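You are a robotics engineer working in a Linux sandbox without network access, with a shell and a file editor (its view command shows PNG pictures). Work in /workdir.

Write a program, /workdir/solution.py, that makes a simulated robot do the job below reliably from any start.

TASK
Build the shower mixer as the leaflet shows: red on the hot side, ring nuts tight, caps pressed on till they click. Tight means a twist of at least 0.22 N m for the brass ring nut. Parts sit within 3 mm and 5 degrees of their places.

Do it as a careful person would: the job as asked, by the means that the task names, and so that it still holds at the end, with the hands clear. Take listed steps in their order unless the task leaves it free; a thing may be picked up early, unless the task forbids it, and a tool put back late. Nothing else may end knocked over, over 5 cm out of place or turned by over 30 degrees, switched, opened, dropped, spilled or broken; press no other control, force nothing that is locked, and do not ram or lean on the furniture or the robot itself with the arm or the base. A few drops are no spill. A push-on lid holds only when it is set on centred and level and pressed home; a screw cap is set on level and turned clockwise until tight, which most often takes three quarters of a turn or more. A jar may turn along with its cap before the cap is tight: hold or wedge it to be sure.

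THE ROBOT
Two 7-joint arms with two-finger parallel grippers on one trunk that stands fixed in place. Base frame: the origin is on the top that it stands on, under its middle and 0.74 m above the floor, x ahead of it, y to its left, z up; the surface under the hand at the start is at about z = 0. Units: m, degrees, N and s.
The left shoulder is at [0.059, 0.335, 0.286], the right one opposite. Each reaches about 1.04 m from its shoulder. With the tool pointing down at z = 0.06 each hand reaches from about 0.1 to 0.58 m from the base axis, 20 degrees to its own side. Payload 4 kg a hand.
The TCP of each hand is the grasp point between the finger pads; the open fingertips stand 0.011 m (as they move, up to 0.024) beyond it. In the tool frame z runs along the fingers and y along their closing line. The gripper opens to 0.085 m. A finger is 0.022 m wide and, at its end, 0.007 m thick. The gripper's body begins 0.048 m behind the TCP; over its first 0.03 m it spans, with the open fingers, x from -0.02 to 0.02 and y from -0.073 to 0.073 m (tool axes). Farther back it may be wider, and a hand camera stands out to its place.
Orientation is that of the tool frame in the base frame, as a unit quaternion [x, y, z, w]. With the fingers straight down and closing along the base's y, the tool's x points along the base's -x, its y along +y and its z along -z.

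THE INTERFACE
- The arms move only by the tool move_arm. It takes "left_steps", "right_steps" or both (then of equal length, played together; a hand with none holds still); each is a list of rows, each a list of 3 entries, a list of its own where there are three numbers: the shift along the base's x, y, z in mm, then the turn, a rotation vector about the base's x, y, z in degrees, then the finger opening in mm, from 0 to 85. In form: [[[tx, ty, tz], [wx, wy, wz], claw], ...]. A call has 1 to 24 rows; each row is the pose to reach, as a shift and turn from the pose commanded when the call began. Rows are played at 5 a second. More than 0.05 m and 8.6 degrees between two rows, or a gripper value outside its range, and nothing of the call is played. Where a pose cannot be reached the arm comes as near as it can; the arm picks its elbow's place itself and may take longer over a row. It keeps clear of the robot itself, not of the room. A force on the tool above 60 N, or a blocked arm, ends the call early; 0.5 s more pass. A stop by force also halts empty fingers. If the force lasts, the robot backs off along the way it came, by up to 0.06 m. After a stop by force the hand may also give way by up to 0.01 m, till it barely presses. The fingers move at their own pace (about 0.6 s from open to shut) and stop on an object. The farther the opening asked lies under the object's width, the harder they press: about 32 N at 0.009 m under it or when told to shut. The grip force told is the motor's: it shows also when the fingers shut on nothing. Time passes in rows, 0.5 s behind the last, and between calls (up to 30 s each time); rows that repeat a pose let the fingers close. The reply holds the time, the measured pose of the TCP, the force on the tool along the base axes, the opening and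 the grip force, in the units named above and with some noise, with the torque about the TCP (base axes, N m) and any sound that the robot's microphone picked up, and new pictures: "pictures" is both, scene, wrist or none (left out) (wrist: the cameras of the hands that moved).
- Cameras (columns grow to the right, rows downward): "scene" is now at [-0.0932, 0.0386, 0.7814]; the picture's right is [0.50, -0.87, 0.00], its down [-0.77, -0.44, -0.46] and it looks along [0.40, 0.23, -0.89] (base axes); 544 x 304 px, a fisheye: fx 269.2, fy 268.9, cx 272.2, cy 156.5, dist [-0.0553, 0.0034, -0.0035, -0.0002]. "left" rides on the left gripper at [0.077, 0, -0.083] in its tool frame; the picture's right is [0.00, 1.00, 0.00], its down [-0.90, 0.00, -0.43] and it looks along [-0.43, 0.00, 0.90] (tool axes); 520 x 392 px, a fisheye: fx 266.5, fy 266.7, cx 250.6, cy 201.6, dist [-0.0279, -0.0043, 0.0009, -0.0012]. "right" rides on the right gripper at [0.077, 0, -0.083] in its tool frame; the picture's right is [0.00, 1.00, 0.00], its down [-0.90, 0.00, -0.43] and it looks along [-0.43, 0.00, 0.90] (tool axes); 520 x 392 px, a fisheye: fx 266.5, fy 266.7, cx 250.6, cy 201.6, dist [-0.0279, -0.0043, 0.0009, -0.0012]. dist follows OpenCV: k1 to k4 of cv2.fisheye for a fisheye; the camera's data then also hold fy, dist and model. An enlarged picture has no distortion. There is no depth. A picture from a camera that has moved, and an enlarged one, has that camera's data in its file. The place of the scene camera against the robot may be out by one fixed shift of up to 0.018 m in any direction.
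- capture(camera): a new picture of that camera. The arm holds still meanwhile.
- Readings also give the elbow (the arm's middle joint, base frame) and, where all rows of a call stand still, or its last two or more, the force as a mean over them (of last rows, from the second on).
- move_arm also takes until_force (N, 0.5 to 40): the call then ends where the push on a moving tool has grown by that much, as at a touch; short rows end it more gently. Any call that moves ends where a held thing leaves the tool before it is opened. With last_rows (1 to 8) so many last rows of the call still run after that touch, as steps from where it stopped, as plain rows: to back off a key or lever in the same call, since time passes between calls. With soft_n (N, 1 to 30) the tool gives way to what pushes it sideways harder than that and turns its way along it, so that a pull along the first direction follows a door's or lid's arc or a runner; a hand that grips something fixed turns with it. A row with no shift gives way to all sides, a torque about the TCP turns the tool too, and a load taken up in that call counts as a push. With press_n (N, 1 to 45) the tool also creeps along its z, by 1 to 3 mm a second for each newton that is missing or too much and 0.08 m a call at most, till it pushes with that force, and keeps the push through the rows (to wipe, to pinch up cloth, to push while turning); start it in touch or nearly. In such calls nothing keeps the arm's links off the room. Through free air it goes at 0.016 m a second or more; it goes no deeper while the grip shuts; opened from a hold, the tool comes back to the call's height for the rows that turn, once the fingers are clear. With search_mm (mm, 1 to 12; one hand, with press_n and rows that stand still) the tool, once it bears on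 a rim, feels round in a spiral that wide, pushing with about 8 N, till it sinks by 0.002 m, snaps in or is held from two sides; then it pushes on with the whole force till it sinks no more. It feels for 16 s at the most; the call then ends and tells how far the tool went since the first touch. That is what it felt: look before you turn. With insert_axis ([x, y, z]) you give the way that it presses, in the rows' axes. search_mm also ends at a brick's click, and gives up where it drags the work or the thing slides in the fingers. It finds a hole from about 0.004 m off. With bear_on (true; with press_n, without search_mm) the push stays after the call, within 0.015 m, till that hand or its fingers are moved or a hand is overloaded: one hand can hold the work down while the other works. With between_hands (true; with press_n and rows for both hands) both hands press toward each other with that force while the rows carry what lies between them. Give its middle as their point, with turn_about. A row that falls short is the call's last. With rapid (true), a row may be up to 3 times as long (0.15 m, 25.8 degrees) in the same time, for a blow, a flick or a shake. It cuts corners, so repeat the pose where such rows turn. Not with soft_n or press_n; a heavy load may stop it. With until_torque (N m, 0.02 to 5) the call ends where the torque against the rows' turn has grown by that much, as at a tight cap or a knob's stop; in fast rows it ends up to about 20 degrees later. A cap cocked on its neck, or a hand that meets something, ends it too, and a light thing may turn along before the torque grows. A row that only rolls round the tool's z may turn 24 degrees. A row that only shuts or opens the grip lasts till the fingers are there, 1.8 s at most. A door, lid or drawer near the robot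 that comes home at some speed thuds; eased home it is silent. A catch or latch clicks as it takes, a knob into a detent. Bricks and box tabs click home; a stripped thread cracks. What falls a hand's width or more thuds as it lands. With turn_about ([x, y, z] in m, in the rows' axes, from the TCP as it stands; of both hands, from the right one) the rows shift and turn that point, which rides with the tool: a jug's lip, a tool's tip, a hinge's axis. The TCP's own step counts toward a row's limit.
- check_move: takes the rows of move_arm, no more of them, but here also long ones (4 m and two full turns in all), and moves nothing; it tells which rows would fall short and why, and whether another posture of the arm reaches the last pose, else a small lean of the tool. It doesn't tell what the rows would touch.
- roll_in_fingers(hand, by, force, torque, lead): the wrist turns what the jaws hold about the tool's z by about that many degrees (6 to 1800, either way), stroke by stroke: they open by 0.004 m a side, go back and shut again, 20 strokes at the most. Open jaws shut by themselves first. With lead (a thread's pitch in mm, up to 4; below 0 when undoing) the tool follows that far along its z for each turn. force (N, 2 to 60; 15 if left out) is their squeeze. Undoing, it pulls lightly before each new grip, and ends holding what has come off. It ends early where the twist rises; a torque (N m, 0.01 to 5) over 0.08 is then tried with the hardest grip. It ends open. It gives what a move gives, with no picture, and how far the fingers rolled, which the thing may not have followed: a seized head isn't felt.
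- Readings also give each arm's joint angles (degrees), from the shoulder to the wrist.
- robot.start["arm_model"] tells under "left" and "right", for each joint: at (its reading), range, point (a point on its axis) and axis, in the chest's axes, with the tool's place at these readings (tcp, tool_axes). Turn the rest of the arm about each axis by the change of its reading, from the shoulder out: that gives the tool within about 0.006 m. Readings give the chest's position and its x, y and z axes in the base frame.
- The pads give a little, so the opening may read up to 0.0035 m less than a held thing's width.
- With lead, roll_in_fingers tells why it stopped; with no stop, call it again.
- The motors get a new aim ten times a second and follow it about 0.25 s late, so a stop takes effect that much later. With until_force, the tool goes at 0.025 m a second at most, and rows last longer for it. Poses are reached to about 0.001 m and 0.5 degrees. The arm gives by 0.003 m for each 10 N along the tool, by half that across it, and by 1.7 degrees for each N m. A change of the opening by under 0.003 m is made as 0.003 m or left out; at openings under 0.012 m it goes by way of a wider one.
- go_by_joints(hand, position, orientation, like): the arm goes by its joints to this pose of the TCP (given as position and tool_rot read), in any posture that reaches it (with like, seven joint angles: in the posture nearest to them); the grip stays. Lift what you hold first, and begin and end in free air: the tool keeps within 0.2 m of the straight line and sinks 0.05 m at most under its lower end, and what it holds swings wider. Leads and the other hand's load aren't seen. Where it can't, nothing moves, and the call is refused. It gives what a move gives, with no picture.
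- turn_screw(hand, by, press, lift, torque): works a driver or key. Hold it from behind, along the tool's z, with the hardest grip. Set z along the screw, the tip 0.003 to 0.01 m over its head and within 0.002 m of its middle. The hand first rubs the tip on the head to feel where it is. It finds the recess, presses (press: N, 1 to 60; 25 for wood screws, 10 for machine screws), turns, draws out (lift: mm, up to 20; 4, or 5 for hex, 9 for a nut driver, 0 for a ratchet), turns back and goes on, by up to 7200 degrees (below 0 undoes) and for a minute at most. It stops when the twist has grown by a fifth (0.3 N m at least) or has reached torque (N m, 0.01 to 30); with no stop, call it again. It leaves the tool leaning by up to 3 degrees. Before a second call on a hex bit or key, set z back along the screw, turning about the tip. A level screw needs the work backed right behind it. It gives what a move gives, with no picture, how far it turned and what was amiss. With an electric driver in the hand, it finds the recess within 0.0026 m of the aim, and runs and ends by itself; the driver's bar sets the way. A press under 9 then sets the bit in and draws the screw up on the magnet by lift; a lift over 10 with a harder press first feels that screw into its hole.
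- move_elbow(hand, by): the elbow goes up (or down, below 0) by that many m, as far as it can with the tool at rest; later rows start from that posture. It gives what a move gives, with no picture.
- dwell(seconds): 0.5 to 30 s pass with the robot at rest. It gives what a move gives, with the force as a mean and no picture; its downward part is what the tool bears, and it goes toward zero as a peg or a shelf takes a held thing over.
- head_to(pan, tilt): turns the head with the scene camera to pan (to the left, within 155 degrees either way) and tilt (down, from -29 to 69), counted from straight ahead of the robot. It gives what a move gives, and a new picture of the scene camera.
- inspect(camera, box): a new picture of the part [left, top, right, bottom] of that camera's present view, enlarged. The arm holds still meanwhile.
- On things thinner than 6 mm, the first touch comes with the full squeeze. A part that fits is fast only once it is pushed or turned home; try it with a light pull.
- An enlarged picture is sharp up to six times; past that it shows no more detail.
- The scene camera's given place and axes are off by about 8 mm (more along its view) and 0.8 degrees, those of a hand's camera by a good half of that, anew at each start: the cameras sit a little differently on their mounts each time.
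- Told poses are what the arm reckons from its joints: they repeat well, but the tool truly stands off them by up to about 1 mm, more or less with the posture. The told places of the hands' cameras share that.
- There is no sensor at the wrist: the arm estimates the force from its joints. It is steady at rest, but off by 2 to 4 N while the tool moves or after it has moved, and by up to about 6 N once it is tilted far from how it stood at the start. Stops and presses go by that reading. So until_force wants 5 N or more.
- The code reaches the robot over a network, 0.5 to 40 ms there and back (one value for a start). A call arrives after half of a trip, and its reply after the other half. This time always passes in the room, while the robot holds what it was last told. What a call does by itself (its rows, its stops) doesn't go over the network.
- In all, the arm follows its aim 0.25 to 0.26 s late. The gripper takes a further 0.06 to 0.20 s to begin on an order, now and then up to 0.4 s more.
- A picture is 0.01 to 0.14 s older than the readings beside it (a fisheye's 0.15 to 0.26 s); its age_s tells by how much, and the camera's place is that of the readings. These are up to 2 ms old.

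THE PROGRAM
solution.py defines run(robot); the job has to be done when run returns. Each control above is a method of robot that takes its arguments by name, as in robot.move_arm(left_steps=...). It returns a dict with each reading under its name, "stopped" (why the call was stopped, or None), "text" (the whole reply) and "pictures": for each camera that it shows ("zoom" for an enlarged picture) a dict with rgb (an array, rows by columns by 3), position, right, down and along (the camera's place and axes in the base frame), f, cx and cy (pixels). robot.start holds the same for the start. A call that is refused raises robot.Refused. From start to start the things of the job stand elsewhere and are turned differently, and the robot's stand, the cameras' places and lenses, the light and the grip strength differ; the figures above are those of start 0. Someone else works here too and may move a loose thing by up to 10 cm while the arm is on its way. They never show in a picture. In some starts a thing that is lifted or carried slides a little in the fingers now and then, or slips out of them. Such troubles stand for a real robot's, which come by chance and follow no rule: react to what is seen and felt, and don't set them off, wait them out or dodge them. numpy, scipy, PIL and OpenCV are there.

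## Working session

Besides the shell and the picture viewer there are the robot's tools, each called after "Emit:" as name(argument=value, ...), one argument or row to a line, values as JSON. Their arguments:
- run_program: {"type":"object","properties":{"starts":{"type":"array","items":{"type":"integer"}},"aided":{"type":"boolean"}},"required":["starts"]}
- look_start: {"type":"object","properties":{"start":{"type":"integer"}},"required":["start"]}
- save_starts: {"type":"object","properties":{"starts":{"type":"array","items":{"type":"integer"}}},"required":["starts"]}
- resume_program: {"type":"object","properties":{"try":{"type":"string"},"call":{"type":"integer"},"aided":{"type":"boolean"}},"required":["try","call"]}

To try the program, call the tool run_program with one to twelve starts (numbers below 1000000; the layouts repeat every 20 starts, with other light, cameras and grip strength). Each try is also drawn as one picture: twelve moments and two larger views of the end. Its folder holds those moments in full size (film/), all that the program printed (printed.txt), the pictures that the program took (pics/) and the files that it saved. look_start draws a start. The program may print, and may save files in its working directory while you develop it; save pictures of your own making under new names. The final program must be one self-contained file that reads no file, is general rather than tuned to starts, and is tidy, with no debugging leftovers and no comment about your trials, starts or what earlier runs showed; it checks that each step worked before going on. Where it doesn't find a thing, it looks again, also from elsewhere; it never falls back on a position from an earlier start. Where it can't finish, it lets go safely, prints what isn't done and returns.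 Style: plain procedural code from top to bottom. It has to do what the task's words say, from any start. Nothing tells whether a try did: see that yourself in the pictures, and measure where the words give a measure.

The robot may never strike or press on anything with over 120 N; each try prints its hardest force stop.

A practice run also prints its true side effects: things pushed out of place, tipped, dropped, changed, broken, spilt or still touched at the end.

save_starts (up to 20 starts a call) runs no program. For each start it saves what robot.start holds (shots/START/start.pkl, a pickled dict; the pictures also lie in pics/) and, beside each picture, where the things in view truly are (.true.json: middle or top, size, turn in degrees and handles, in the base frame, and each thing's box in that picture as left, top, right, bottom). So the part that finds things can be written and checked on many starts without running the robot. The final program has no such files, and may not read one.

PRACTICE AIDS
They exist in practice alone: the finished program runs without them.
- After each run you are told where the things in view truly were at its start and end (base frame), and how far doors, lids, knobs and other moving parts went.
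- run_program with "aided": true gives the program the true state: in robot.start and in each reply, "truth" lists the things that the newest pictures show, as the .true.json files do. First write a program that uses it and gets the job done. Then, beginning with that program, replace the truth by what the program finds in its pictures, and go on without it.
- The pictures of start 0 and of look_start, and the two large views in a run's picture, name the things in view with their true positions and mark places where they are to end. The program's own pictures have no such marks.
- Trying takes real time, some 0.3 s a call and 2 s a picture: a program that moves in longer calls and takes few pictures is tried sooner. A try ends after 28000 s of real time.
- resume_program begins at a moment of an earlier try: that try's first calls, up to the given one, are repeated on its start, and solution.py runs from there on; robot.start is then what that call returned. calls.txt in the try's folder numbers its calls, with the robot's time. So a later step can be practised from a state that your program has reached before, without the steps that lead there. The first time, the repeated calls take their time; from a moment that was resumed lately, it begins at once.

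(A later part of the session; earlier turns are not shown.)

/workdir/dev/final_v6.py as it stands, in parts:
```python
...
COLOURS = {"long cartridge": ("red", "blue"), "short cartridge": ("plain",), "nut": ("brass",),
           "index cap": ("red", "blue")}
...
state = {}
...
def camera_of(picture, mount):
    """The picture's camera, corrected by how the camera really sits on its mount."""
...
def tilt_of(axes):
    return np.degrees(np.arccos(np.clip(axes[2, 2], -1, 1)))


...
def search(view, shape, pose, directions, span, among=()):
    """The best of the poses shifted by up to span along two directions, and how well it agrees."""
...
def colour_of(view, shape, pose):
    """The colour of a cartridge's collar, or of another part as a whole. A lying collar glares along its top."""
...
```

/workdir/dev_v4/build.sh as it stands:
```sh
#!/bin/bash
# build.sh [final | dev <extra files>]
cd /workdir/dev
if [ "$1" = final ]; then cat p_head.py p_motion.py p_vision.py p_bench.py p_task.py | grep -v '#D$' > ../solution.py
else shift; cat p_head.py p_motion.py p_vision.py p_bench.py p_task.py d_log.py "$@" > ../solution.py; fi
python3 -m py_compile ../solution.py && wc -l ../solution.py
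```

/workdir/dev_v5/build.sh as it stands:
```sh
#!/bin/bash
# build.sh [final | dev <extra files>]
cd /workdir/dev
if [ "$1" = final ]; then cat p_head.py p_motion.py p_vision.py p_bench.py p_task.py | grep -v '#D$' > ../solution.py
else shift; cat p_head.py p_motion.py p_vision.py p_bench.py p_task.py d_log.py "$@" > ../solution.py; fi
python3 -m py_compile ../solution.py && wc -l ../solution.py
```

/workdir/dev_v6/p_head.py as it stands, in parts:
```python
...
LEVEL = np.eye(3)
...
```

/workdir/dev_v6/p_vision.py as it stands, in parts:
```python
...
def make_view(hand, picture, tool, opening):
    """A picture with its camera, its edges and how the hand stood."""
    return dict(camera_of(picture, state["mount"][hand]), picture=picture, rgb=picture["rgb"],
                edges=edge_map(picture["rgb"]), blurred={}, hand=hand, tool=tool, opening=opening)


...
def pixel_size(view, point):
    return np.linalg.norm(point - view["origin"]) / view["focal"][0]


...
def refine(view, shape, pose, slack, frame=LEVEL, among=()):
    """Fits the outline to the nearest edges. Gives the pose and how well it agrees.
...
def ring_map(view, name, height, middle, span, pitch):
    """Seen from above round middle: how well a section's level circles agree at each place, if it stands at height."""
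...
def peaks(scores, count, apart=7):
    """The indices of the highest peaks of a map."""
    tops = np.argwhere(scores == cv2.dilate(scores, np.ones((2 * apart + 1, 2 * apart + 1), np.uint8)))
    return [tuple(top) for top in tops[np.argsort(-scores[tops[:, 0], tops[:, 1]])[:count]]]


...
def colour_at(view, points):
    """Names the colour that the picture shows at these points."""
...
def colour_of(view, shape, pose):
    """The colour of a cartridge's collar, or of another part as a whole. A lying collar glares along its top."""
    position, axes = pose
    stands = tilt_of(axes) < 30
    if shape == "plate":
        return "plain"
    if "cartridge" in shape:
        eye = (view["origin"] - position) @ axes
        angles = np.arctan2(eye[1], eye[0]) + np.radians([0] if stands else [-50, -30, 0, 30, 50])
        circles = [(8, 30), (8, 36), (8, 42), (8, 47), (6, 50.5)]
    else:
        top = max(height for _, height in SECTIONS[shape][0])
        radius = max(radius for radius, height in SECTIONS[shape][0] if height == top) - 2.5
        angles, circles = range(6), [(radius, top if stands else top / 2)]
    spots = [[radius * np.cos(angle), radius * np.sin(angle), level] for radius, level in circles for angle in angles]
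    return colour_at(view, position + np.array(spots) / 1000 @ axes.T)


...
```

Emit:
resume_program(
  try="040_start72",
  call=154,
  aided=true,
)

```text
start 72: the program ran to its end; ended at 499 s after 53 calls; force stops 0; side effects: none; picture: runs/041_start72/film.png
truly, at the start (base frame, m): red mixer cartridge middle [0.409, 0.355, 0.04], turned -66.0 degrees; white mixer cartridge middle [0.35, 0.308, 0.037], turned -94.0 degrees; blue mixer cartridge middle [0.358, 0.427, 0.044], turned -94.0 degrees; chrome cover plate middle [0.35, -0.17, 0.015], turned -90.0 degrees; chrome sleeve middle [0.278, -0.1, 0.011], turned -90.0 degrees; black fluted handle middle [0.21, -0.095, 0.015], turned -90.0 degrees; chrome sleeve middle [0.278, -0.17, 0.011], turned -90.0 degrees; black fluted handle middle [0.21, -0.175, 0.015], turned -90.0 degrees; brass ring nut middle [0.287, 0.44, 0.011], turned -94.0 degrees; brass ring nut middle [0.283, 0.372, 0.011], turned -94.0 degrees; brass ring nut middle [0.278, 0.305, 0.011], turned -94.0 degrees; red index cap middle [0.214, 0.342, 0.011], turned -94.0 degrees; blue index cap middle [0.219, 0.412, 0.011], turned -94.0 degrees; chrome diverter cap middle [0.24, -0.25, 0.016], turned -90.0 degrees; shower mixer leaflet middle [0.535, 0.102, 0.133], turned -90.0 degrees; shower mixer body middle [0.31, 0.12, 0.029], turned -90.0 degrees
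truly, at the end (base frame, m): red mixer cartridge middle [0.311, 0.195, 0.076], turned 106.0 degrees; white mixer cartridge middle [0.311, 0.12, 0.069], turned -142.0 degrees; blue mixer cartridge middle [0.311, 0.044, 0.076], turned -147.0 degrees; chrome cover plate middle [0.35, -0.17, 0.015], turned -90.0 degrees; chrome sleeve middle [0.278, -0.1, 0.011], turned -90.0 degrees; black fluted handle middle [0.21, -0.095, 0.015], turned -90.0 degrees; chrome sleeve middle [0.278, -0.17, 0.011], turned -90.0 degrees; black fluted handle middle [0.21, -0.175, 0.015], turned -90.0 degrees; brass ring nut middle [0.31, 0.195, 0.056], turned -113.0 degrees; brass ring nut middle [0.283, 0.372, 0.011], turned -94.0 degrees; brass ring nut middle [0.278, 0.305, 0.011], turned -94.0 degrees; red index cap middle [0.214, 0.342, 0.011], turned -94.0 degrees; blue index cap middle [0.219, 0.412, 0.011], turned -94.0 degrees; chrome diverter cap middle [0.24, -0.25, 0.016], turned -90.0 degrees; shower mixer body middle [0.31, 0.12, 0.029], turned -90.0 degrees; cartridge tray middle [0.284, 0.372, 0.006], turned -94.0 degrees
left width 0.0416 grip 32.7 rest Tz -0.09
on -0.2:-0.05 -0.3:0.11 -0.9:0.17 -1.6:0.29
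back -1.4:-0.06 -1.2:0.01 -0.7:-0.36 -0.3:-0.11
undo 0.3:-0.36 0.9:-0.41 1.3:-0.37 1.8:-0.41 2.3:-0.36 2.9:-0.20
undo 4.7:-0.42 7.0:-0.04 8.9:0.01 11.0:0.03 13.2:0.09 15.0:-0.04 17.2:-0.09 18.8:-0.06 21.0:0.09 23.2:0.06
```

```bash
cd /workdir; grep roll_in runs/040_start79/calls.txt runs/040_start83/calls.txt
```

```text
runs/040_start79/calls.txt:145 381.8 s roll_in_fingers
runs/040_start79/calls.txt:146 421.6 s roll_in_fingers
runs/040_start79/calls.txt:211 610.1 s roll_in_fingers
runs/040_start79/calls.txt:212 646.6 s roll_in_fingers
runs/040_start79/calls.txt:246 757.5 s roll_in_fingers
runs/040_start79/calls.txt:247 793.9 s roll_in_fingers
runs/040_start83/calls.txt:155 388.7 s roll_in_fingers
runs/040_start83/calls.txt:156 415.6 s roll_in_fingers
runs/040_start83/calls.txt:179 519.7 s roll_in_fingers
runs/040_start83/calls.txt:180 546.2 s roll_in_fingers
runs/040_start83/calls.txt:214 662.3 s roll_in_fingers
runs/040_start83/calls.txt:215 688.4 s roll_in_fingers
```

Emit:
resume_program(
  try="040_start72",
  call=178,
  aided=true,
)

```text
start 72: the program ran to its end; ended at 628 s after 53 calls; force stops 0; side effects: none; picture: runs/042_start72/film.png
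truly, at the start (base frame, m): red mixer cartridge middle [0.409, 0.355, 0.04], turned -66.0 degrees; white mixer cartridge middle [0.35, 0.308, 0.037], turned -94.0 degrees; blue mixer cartridge middle [0.358, 0.427, 0.044], turned -94.0 degrees; chrome cover plate middle [0.35, -0.17, 0.015], turned -90.0 degrees; chrome sleeve middle [0.278, -0.1, 0.011], turned -90.0 degrees; black fluted handle middle [0.21, -0.095, 0.015], turned -90.0 degrees; chrome sleeve middle [0.278, -0.17, 0.011], turned -90.0 degrees; black fluted handle middle [0.21, -0.175, 0.015], turned -90.0 degrees; brass ring nut middle [0.287, 0.44, 0.011], turned -94.0 degrees; brass ring nut middle [0.283, 0.372, 0.011], turned -94.0 degrees; brass ring nut middle [0.278, 0.305, 0.011], turned -94.0 degrees; red index cap middle [0.214, 0.342, 0.011], turned -94.0 degrees; blue index cap middle [0.219, 0.412, 0.011], turned -94.0 degrees; chrome diverter cap middle [0.24, -0.25, 0.016], turned -90.0 degrees; shower mixer leaflet middle [0.535, 0.102, 0.133], turned -90.0 degrees; shower mixer body middle [0.31, 0.12, 0.029], turned -90.0 degrees
truly, at the end (base frame, m): red mixer cartridge middle [0.311, 0.195, 0.076], turned 106.0 degrees; white mixer cartridge middle [0.311, 0.12, 0.069], turned -142.0 degrees; blue mixer cartridge middle [0.311, 0.044, 0.076], turned -147.0 degrees; chrome cover plate middle [0.35, -0.17, 0.015], turned -90.0 degrees; chrome sleeve middle [0.278, -0.1, 0.011], turned -90.0 degrees; black fluted handle middle [0.21, -0.095, 0.015], turned -90.0 degrees; chrome sleeve middle [0.278, -0.17, 0.011], turned -90.0 degrees; black fluted handle middle [0.21, -0.175, 0.015], turned -90.0 degrees; brass ring nut middle [0.31, 0.195, 0.055], turned -135.0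 degrees; brass ring nut middle [0.283, 0.372, 0.011], turned -94.0 degrees; brass ring nut middle [0.31, 0.12, 0.056], turned -113.0 degrees; red index cap middle [0.214, 0.342, 0.011], turned -94.0 degrees; chrome diverter cap middle [0.24, -0.25, 0.016], turned -90.0 degrees; shower mixer body middle [0.31, 0.12, 0.029], turned -90.0 degrees; shower mixer leaflet middle [0.535, 0.102, 0.133], turned -90.0 degrees; cartridge tray middle [0.284, 0.372, 0.006], turned -94.0 degrees
right width 0.0416 grip 33.0 rest Tz 0.15
on -0.1:-0.22 -0.5:-0.16 -0.8:-0.09 -1.6:0.35
back -1.3:0.04 -1.0:0.07 -0.5:-0.44 -0.2:-0.12
undo 0.6:-0.10 1.0:-0.39 1.1:-0.44 1.9:-0.26 2.3:-0.55 3.1:-0.11
undo 4.7:-0.21 7.3:-0.12 9.0:-0.39 11.3:-0.17 13.2:-0.19 15.2:-0.23 17.2:-0.16 19.0:-0.19 21.1:-0.22 23.2:-0.29
```

```bash
cd /workdir; cat > dev/twist.py <<'E'
import numpy as np
from scipy.spatial.transform import Rotation
def run(robot):
    s = robot.start
    h = min(('left', 'right'), key=lambda k: s[k + '_position'][2])
    def go(turn, w, n=4):
        return robot.move_arm(**{h + '_steps': [[[0, 0, 0], [0, 0, turn], w]] * n})
    def yaw(r): return Rotation.from_quat(r[h + '_tool_rot']).as_euler('ZYX', degrees=True)[0]
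    def mean(n=20):
        rs = [robot.dwell(seconds=0.5) for _ in range(n)]
        t = [r[h + '_ft_torque'][2] for r in rs]
        return np.mean(t), np.std(t), yaw(rs[-1])
    t0, sd, y0 = mean(30); print(h, f'open: Tz {t0:.3f} sd {sd:.3f}')
    go(0, 48); go(0, 44); r = go(0, 0, 8)
    t, _, y = mean(); print('gripped', r[h + '_grasp_force'], f'{y - y0:.1f}:{t - t0:.2f}')
    for name, step, n in (('undo', 0.5, 14), ('undo', 3, 3)):
        out = []
        for _ in range(n):
            go(step, 0); t, _, y = mean()
            out.append(f"{y - y0:.1f}:{t - t0:.2f}")
        print(name, ' '.join(out))
    go(0, 60, 8); t, _, y = mean(30); print(f'open again {t - t0:.2f}')
E
cp dev/twist.py solution.py
```

```text
(no output)
```

Emit:
resume_program(
  try="040_start72",
  call=178,
  aided=true,
)

```text
start 72: the program ran to its end; ended at 994 s after 441 calls; force stops 0; side effects: none; picture: runs/043_start72/film.png
truly, at the start (base frame, m): red mixer cartridge middle [0.409, 0.355, 0.04], turned -66.0 degrees; white mixer cartridge middle [0.35, 0.308, 0.037], turned -94.0 degrees; blue mixer cartridge middle [0.358, 0.427, 0.044], turned -94.0 degrees; chrome cover plate middle [0.35, -0.17, 0.015], turned -90.0 degrees; chrome sleeve middle [0.278, -0.1, 0.011], turned -90.0 degrees; black fluted handle middle [0.21, -0.095, 0.015], turned -90.0 degrees; chrome sleeve middle [0.278, -0.17, 0.011], turned -90.0 degrees; black fluted handle middle [0.21, -0.175, 0.015], turned -90.0 degrees; brass ring nut middle [0.287, 0.44, 0.011], turned -94.0 degrees; brass ring nut middle [0.283, 0.372, 0.011], turned -94.0 degrees; brass ring nut middle [0.278, 0.305, 0.011], turned -94.0 degrees; red index cap middle [0.214, 0.342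, 0.011], turned -94.0 degrees; blue index cap middle [0.219, 0.412, 0.011], turned -94.0 degrees; chrome diverter cap middle [0.24, -0.25, 0.016], turned -90.0 degrees; shower mixer leaflet middle [0.535, 0.102, 0.133], turned -90.0 degrees; shower mixer body middle [0.31, 0.12, 0.029], turned -90.0 degrees
truly, at the end (base frame, m): red mixer cartridge middle [0.311, 0.195, 0.076], turned 106.0 degrees; white mixer cartridge middle [0.311, 0.12, 0.069], turned -142.0 degrees; blue mixer cartridge middle [0.311, 0.045, 0.076], turned -147.0 degrees; chrome cover plate middle [0.35, -0.17, 0.015], turned -90.0 degrees; chrome sleeve middle [0.278, -0.1, 0.011], turned -90.0 degrees; black fluted handle middle [0.21, -0.095, 0.015], turned -90.0 degrees; chrome sleeve middle [0.278, -0.17, 0.011], turned -90.0 degrees; black fluted handle middle [0.21, -0.175, 0.015], turned -90.0 degrees; brass ring nut middle [0.31, 0.195, 0.055], turned -135.0 degrees; brass ring nut middle [0.283, 0.372, 0.011], turned -94.0 degrees; brass ring nut middle [0.31, 0.12, 0.056], turned -120.0 degrees; red index cap middle [0.214, 0.342, 0.011], turned -94.0 degrees; blue index cap middle [0.219, 0.412, 0.011], turned -94.0 degrees; chrome diverter cap middle [0.24, -0.25, 0.016], turned -90.0 degrees; shower mixer body middle [0.31, 0.12, 0.029], turned -90.0 degrees; shower mixer leaflet middle [0.535, 0.102, 0.133], turned -90.0 degrees
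right open: Tz 0.008 sd 0.005
gripped 32.4 0.0:-0.05
undo 0.5:-0.06 1.0:-0.07 1.5:-0.07 2.0:-0.09 2.4:-0.08 3.1:-0.03 3.6:-0.05 3.9:0.02 4.5:-0.02 4.9:-0.06 5.6:-0.02 6.1:-0.03 6.6:-0.01 7.2:0.00
undo 10.1:-0.03 13.2:-0.07 16.2:0.02
open again -0.01
```

```bash
cd /workdir; cat > dev/twist.py <<'E'
import numpy as np
from scipy.spatial.transform import Rotation
def run(robot):
    s = robot.start
    h = min(('left', 'right'), key=lambda k: s[k + '_position'][2])
    here = np.array(s[h + '_position'][:2])
    def go(turn, w, n=4):
        return robot.move_arm(**{h + '_steps': [[[0, 0, 0], [0, 0, turn], w]] * n})
    def yaw(r): return Rotation.from_quat(r[h + '_tool_rot']).as_euler('ZYX', degrees=True)[0]
    def nut():
        t = robot.capture(camera=h)['truth']
        t = t if isinstance(t, list) else t.get('things', t)
        return [x for x in t if 'nut' in str(x) and np.hypot(*(np.array(x['middle'][:2]) - here)) < 0.02]
    try: print(nut())
    except Exception as e: print(e, str(robot.capture(camera=h)['truth'])[:600])
    y0 = yaw(s)
    go(0, 48); go(0, 44); r = go(0, 0, 8)
    for k in range(6):
        r = go(1.5, 0, 1); out = [r[h + '_ft_torque'][2]] + [robot.dwell(seconds=0.5)[h + '_ft_torque'][2] for _ in range(3 if k else 10)]
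        print(f'undo to {yaw(r) - y0:.1f}', out)
    for k in range(3):
        r = go(4, 0, 1); out = [r[h + '_ft_torque'][2]] + [robot.dwell(seconds=0.5)[h + '_ft_torque'][2] for _ in range(5)]
        print(f'free to {yaw(r) - y0:.1f}', out)
    go(0, 60, 8)
E
cp dev/twist.py solution.py
```

```text
(no output)
```

Emit:
resume_program(
  try="040_start72",
  call=178,
  aided=true,
)

```text
start 72: the program ran to its end; ended at 595 s after 55 calls; force stops 0; side effects: none; picture: runs/044_start72/film.png
truly, at the start (base frame, m): red mixer cartridge middle [0.409, 0.355, 0.04], turned -66.0 degrees; white mixer cartridge middle [0.35, 0.308, 0.037], turned -94.0 degrees; blue mixer cartridge middle [0.358, 0.427, 0.044], turned -94.0 degrees; chrome cover plate middle [0.35, -0.17, 0.015], turned -90.0 degrees; chrome sleeve middle [0.278, -0.1, 0.011], turned -90.0 degrees; black fluted handle middle [0.21, -0.095, 0.015], turned -90.0 degrees; chrome sleeve middle [0.278, -0.17, 0.011], turned -90.0 degrees; black fluted handle middle [0.21, -0.175, 0.015], turned -90.0 degrees; brass ring nut middle [0.287, 0.44, 0.011], turned -94.0 degrees; brass ring nut middle [0.283, 0.372, 0.011], turned -94.0 degrees; brass ring nut middle [0.278, 0.305, 0.011], turned -94.0 degrees; red index cap middle [0.214, 0.342, 0.011], turned -94.0 degrees; blue index cap middle [0.219, 0.412, 0.011], turned -94.0 degrees; chrome diverter cap middle [0.24, -0.25, 0.016], turned -90.0 degrees; shower mixer leaflet middle [0.535, 0.102, 0.133], turned -90.0 degrees; shower mixer body middle [0.31, 0.12, 0.029], turned -90.0 degrees
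truly, at the end (base frame, m): red mixer cartridge middle [0.311, 0.195, 0.076], turned 106.0 degrees; white mixer cartridge middle [0.311, 0.12, 0.069], turned -142.0 degrees; blue mixer cartridge middle [0.311, 0.044, 0.076], turned -147.0 degrees; chrome cover plate middle [0.35, -0.17, 0.015], turned -90.0 degrees; chrome sleeve middle [0.278, -0.1, 0.011], turned -90.0 degrees; black fluted handle middle [0.21, -0.095, 0.015], turned -90.0 degrees; chrome sleeve middle [0.278, -0.17, 0.011], turned -90.0 degrees; black fluted handle middle [0.21, -0.175, 0.015], turned -90.0 degrees; brass ring nut middle [0.31, 0.195, 0.055], turned -135.0 degrees; brass ring nut middle [0.283, 0.372, 0.011], turned -94.0 degrees; brass ring nut middle [0.31, 0.12, 0.056], turned -115.0 degrees; red index cap middle [0.214, 0.342, 0.011], turned -94.0 degrees; blue index cap middle [0.219, 0.412, 0.011], turned -94.0 degrees; chrome diverter cap middle [0.24, -0.25, 0.016], turned -90.0 degrees; shower mixer body middle [0.31, 0.12, 0.029], turned -90.0 degrees; shower mixer leaflet middle [0.535, 0.102, 0.133], turned -90.0 degrees
'middle' [{'name': 'red mixer cartridge', 'centre': [0.311, 0.195, 0.076], 'size': [0.024, 0.024, 0.08], 'yaw': 106.0, 'tilt': 0, 'foot_top_z': [0.036, 0.116]}, {'name': 'white mixer cartridge', 'centre': [0.311, 0.12, 0.069], 'size': [0.024, 0.024, 0.066], 'yaw': -142.0, 'tilt': 0, 'foot_top_z': [0.036, 0.102]}, {'name': 'blue mixer cartridge', 'centre': [0.311, 0.044, 0.076], 'size': [0.024, 0.024, 0.08], 'yaw': -147.0, 'tilt': 0, 'foot_top_z': [0.036, 0.117]}, {'name': 'chrome cover plate', 'centre': [0.35, -0.17, 0.015], 'size': [0.224, 0.056, 0.008], 'yaw': -90.0, 'tilt': 0, 'foot_top_z': [0.011, 
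undo to 0.5 [-0.6, -0.5, 0.03, -0.13, -0.3, -0.19, 0.03, -0.01, -0.19, -0.33, -0.09]
undo to 2.3 [-0.57, -0.13, -0.09, -0.4]
undo to 4.1 [-0.47, -0.08, -0.01, -0.36]
undo to 5.6 [-0.42, -0.02, -0.35, 0.05]
undo to 7.5 [-0.08, -0.23, 0.14, -0.15]
undo to 8.8 [-0.14, 0.06, 0.22, -0.1]
free to 12.9 [0.07, 0.04, 0.2, 0.07, 0.08, 0.11]
free to 17.1 [0.07, 0.05, 0.05, 0.02, 0.07, 0.04]
free to 21.1 [-0.07, -0.02, -0.03, -0.06, -0.05, -0.07]
```

```bash
cd /workdir; cp dev/final_v6.py solution.py
python3 - <<'E'
import glob,re
tot=[]
for f in sorted(glob.glob('/workdir/runs/03[269]_start*/log.txt')+glob.glob('/workdir/runs/026_start*/log.txt')):
    t=0; out=[]
    for l in open(f):
        m=re.search(r'fingers rolled: ([\d.]+)',l)
        if m:
            t+=float(m[1])
            if 'torque asked' in l: out.append(int(t)); t=0
    tot+=out
    if any(not 1000<v<1200 for v in out) or len(out)!=3: print(f,out)
print(len(tot),min(tot),max(tot))
E
cat > dev/t28.py <<'E'
import glob, pickle, cv2, numpy as np, sys, collections
exec(open('/workdir/dev/final_v6.py').read())
bad=collections.Counter(); n=collections.Counter()
for f in sorted(glob.glob('/workdir/runs/0[23][2-9]_start*/log.pkl')):
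    try: L=pickle.load(open(f,'rb'))
    except Exception: continue
    for i,v in enumerate(L['views']):
        for shape,pose,score in v['fits']:
            if shape in COLOURS and score>0.55 and pose[0][2]<0.012 and 'png' in v:
                state.update(mount={v['hand']:v['mount']}, grey={v['hand']:v['grey']})
                view=dict(camera_of(v['pic'],v['mount']),rgb=cv2.imdecode(v['png'],1),hand=v['hand'])
                got=[]
                old=tint_at
                def tint_at(view,p): t=old(view,p); got.append(t); return t
                c=colour_of(view,shape,pose); tint_at=old
                n[shape]+=1
                if c not in COLOURS[shape]: bad[shape]+=1; print(f.split('/')[-2],i,shape,c,got[0],round(score,2),round(tilt_of(pose[1])))
print(n,bad)
E
python3 dev/t28.py | tail -40
```

```text
/workdir/runs/026_start35/log.txt [1211, 1119, 1053]
/workdir/runs/032_start48/log.txt [1083, 1081]
/workdir/runs/036_start58/log.txt [1083]
123 1053 1211
023_start28 32 nut plain [226.  228.5 186.5] 0.8 0
024_start13 27 nut plain [237.5 253.5 235. ] 0.81 0
027_start13 27 nut plain [251. 254. 244.] 0.76 0
027_start14 29 nut plain [251.5 237.  191. ] 0.77 0
028_start13 72 short cartridge blue [ 84. 133. 207.] 0.57 0
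028_start13 88 short cartridge blue [ 82. 127. 196.] 0.58 4
028_start13 108 short cartridge blue [ 80. 128. 201.] 0.56 0
036_start58 44 nut plain [255. 255. 182.] 0.75 0
038_start51 142 nut plain [249.5 241.5 189. ] 0.85 0
038_start51 143 nut plain [233.5 227.5 177. ] 0.85 0
Counter({'nut': 428, 'long cartridge': 359, 'index cap': 229, 'short cartridge': 168}) Counter({'nut': 7, 'short cartridge': 3})
```

```bash
cd /workdir; python3 - <<'E'
p='/workdir/dev/p_vision.py'; s=open(p).read()
a='''    """The colour of a cartridge's collar, or of another part as a whole. A lying collar glares along its top."""'''
b='''    """The colour of a cartridge's collar, or of another part as a whole.

    A lying collar glares along its top, and a nut's face may glare all over.
    """'''
assert a in s; s=s.replace(a,b)
a='''    return colour_at(view, position + np.array(spots) / 1000 @ axes.T)
'''
b='''    points = position + np.array(spots) / 1000 @ axes.T
    return "brass" if shape == "nut" and tint_at(view, points)[:2].min() > 215 else colour_at(view, points)
'''
assert a in s; s=s.replace(a,b)
open(p,'w').write(s)
E
dev/build.sh final; awk 'length>120' solution.py | wc -l; cp solution.py dev/final_v7.py
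sed -i 's/final_v6/final_v7/' dev/t28.py; python3 dev/t28.py | tail -5
cat > dev/t29.py <<'E'
import glob, pickle, cv2, numpy as np, sys
from multiprocessing import Pool
exec(open('/workdir/dev/final_v7.py').read())
def one(f):
    out=[]
    try: L=pickle.load(open(f,'rb'))
    except Exception: return out
    for i,v in enumerate(L['views']):
        if v['pic']['position'][2]<0.4 or 'png' not in v or i<5: continue
        state.update(mount={v['hand']:v['mount']}, grey={v['hand']:v['grey']})
        view=make_view(v['hand'],dict(v['pic'],rgb=cv2.imdecode(v['png'],1)),v['tool'],v['opening'])
        if v['radius']<0.15: continue
        middle=v['point']; pitch=max(0.8*pixel_size(view,middle),0.2/330)
        rings,east,north=ring_map(view,'nut',0.003,middle,0.2,pitch)
        for top in peaks(rings,7):
            if rings[top]>0.15:
                pose,score=refine(view,'nut',(np.array([east[top],north[top],0.003]),LEVEL),(0.003,0.003,0.0015,0,0,0))
                pts=pose[0]+np.array([[18.1*np.cos(a),18.1*np.sin(a),14] for a in range(6)])/1000
                if colour_of(view,'nut',pose)!=colour_at(view,pts): out.append((round(score+0.5*rings[top],2),f.split('/')[-2],i,pose[0].round(3).tolist()))
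    return out
with Pool(4) as p: r=sum(p.map(one,sorted(glob.glob('/workdir/runs/03[2-9]_start*/log.pkl')+glob.glob('/workdir/runs/026_start*/log.pkl'))),[])
print(len(r))
for x in sorted(r,reverse=True)[:10]: print(x)
E
python3 dev/t29.py
```

```text
1530 ../solution.py
0
028_start13 72 short cartridge blue [ 84. 133. 207.] 0.57 0
028_start13 88 short cartridge blue [ 82. 127. 196.] 0.58 4
028_start13 108 short cartridge blue [ 80. 128. 201.] 0.56 0
Counter({'nut': 428, 'long cartridge': 359, 'index cap': 229, 'short cartridge': 168}) Counter({'short cartridge': 3})
9
(np.float64(0.62), '035_start0', 53, [0.359, 0.003, 0.003])
(np.float64(0.54), '038_start51', 47, [0.302, -0.044, 0.003])
(np.float64(0.49), '032_start47', 35, [0.477, 0.315, 0.003])
(np.float64(0.46), '033_start2', 68, [0.351, -0.149, 0.003])
(np.float64(0.44), '033_start2', 68, [0.348, -0.073, 0.003])
(np.float64(0.4), '032_start91', 65, [0.415, 0.222, 0.003])
(np.float64(0.38), '038_start23', 145, [0.331, 0.03, 0.003])
(np.float64(0.27), '038_start23', 136, [0.491, 0.191, 0.003])
(np.float64(0.21), '038_start51', 119, [0.442, 0.244, 0.003])
```

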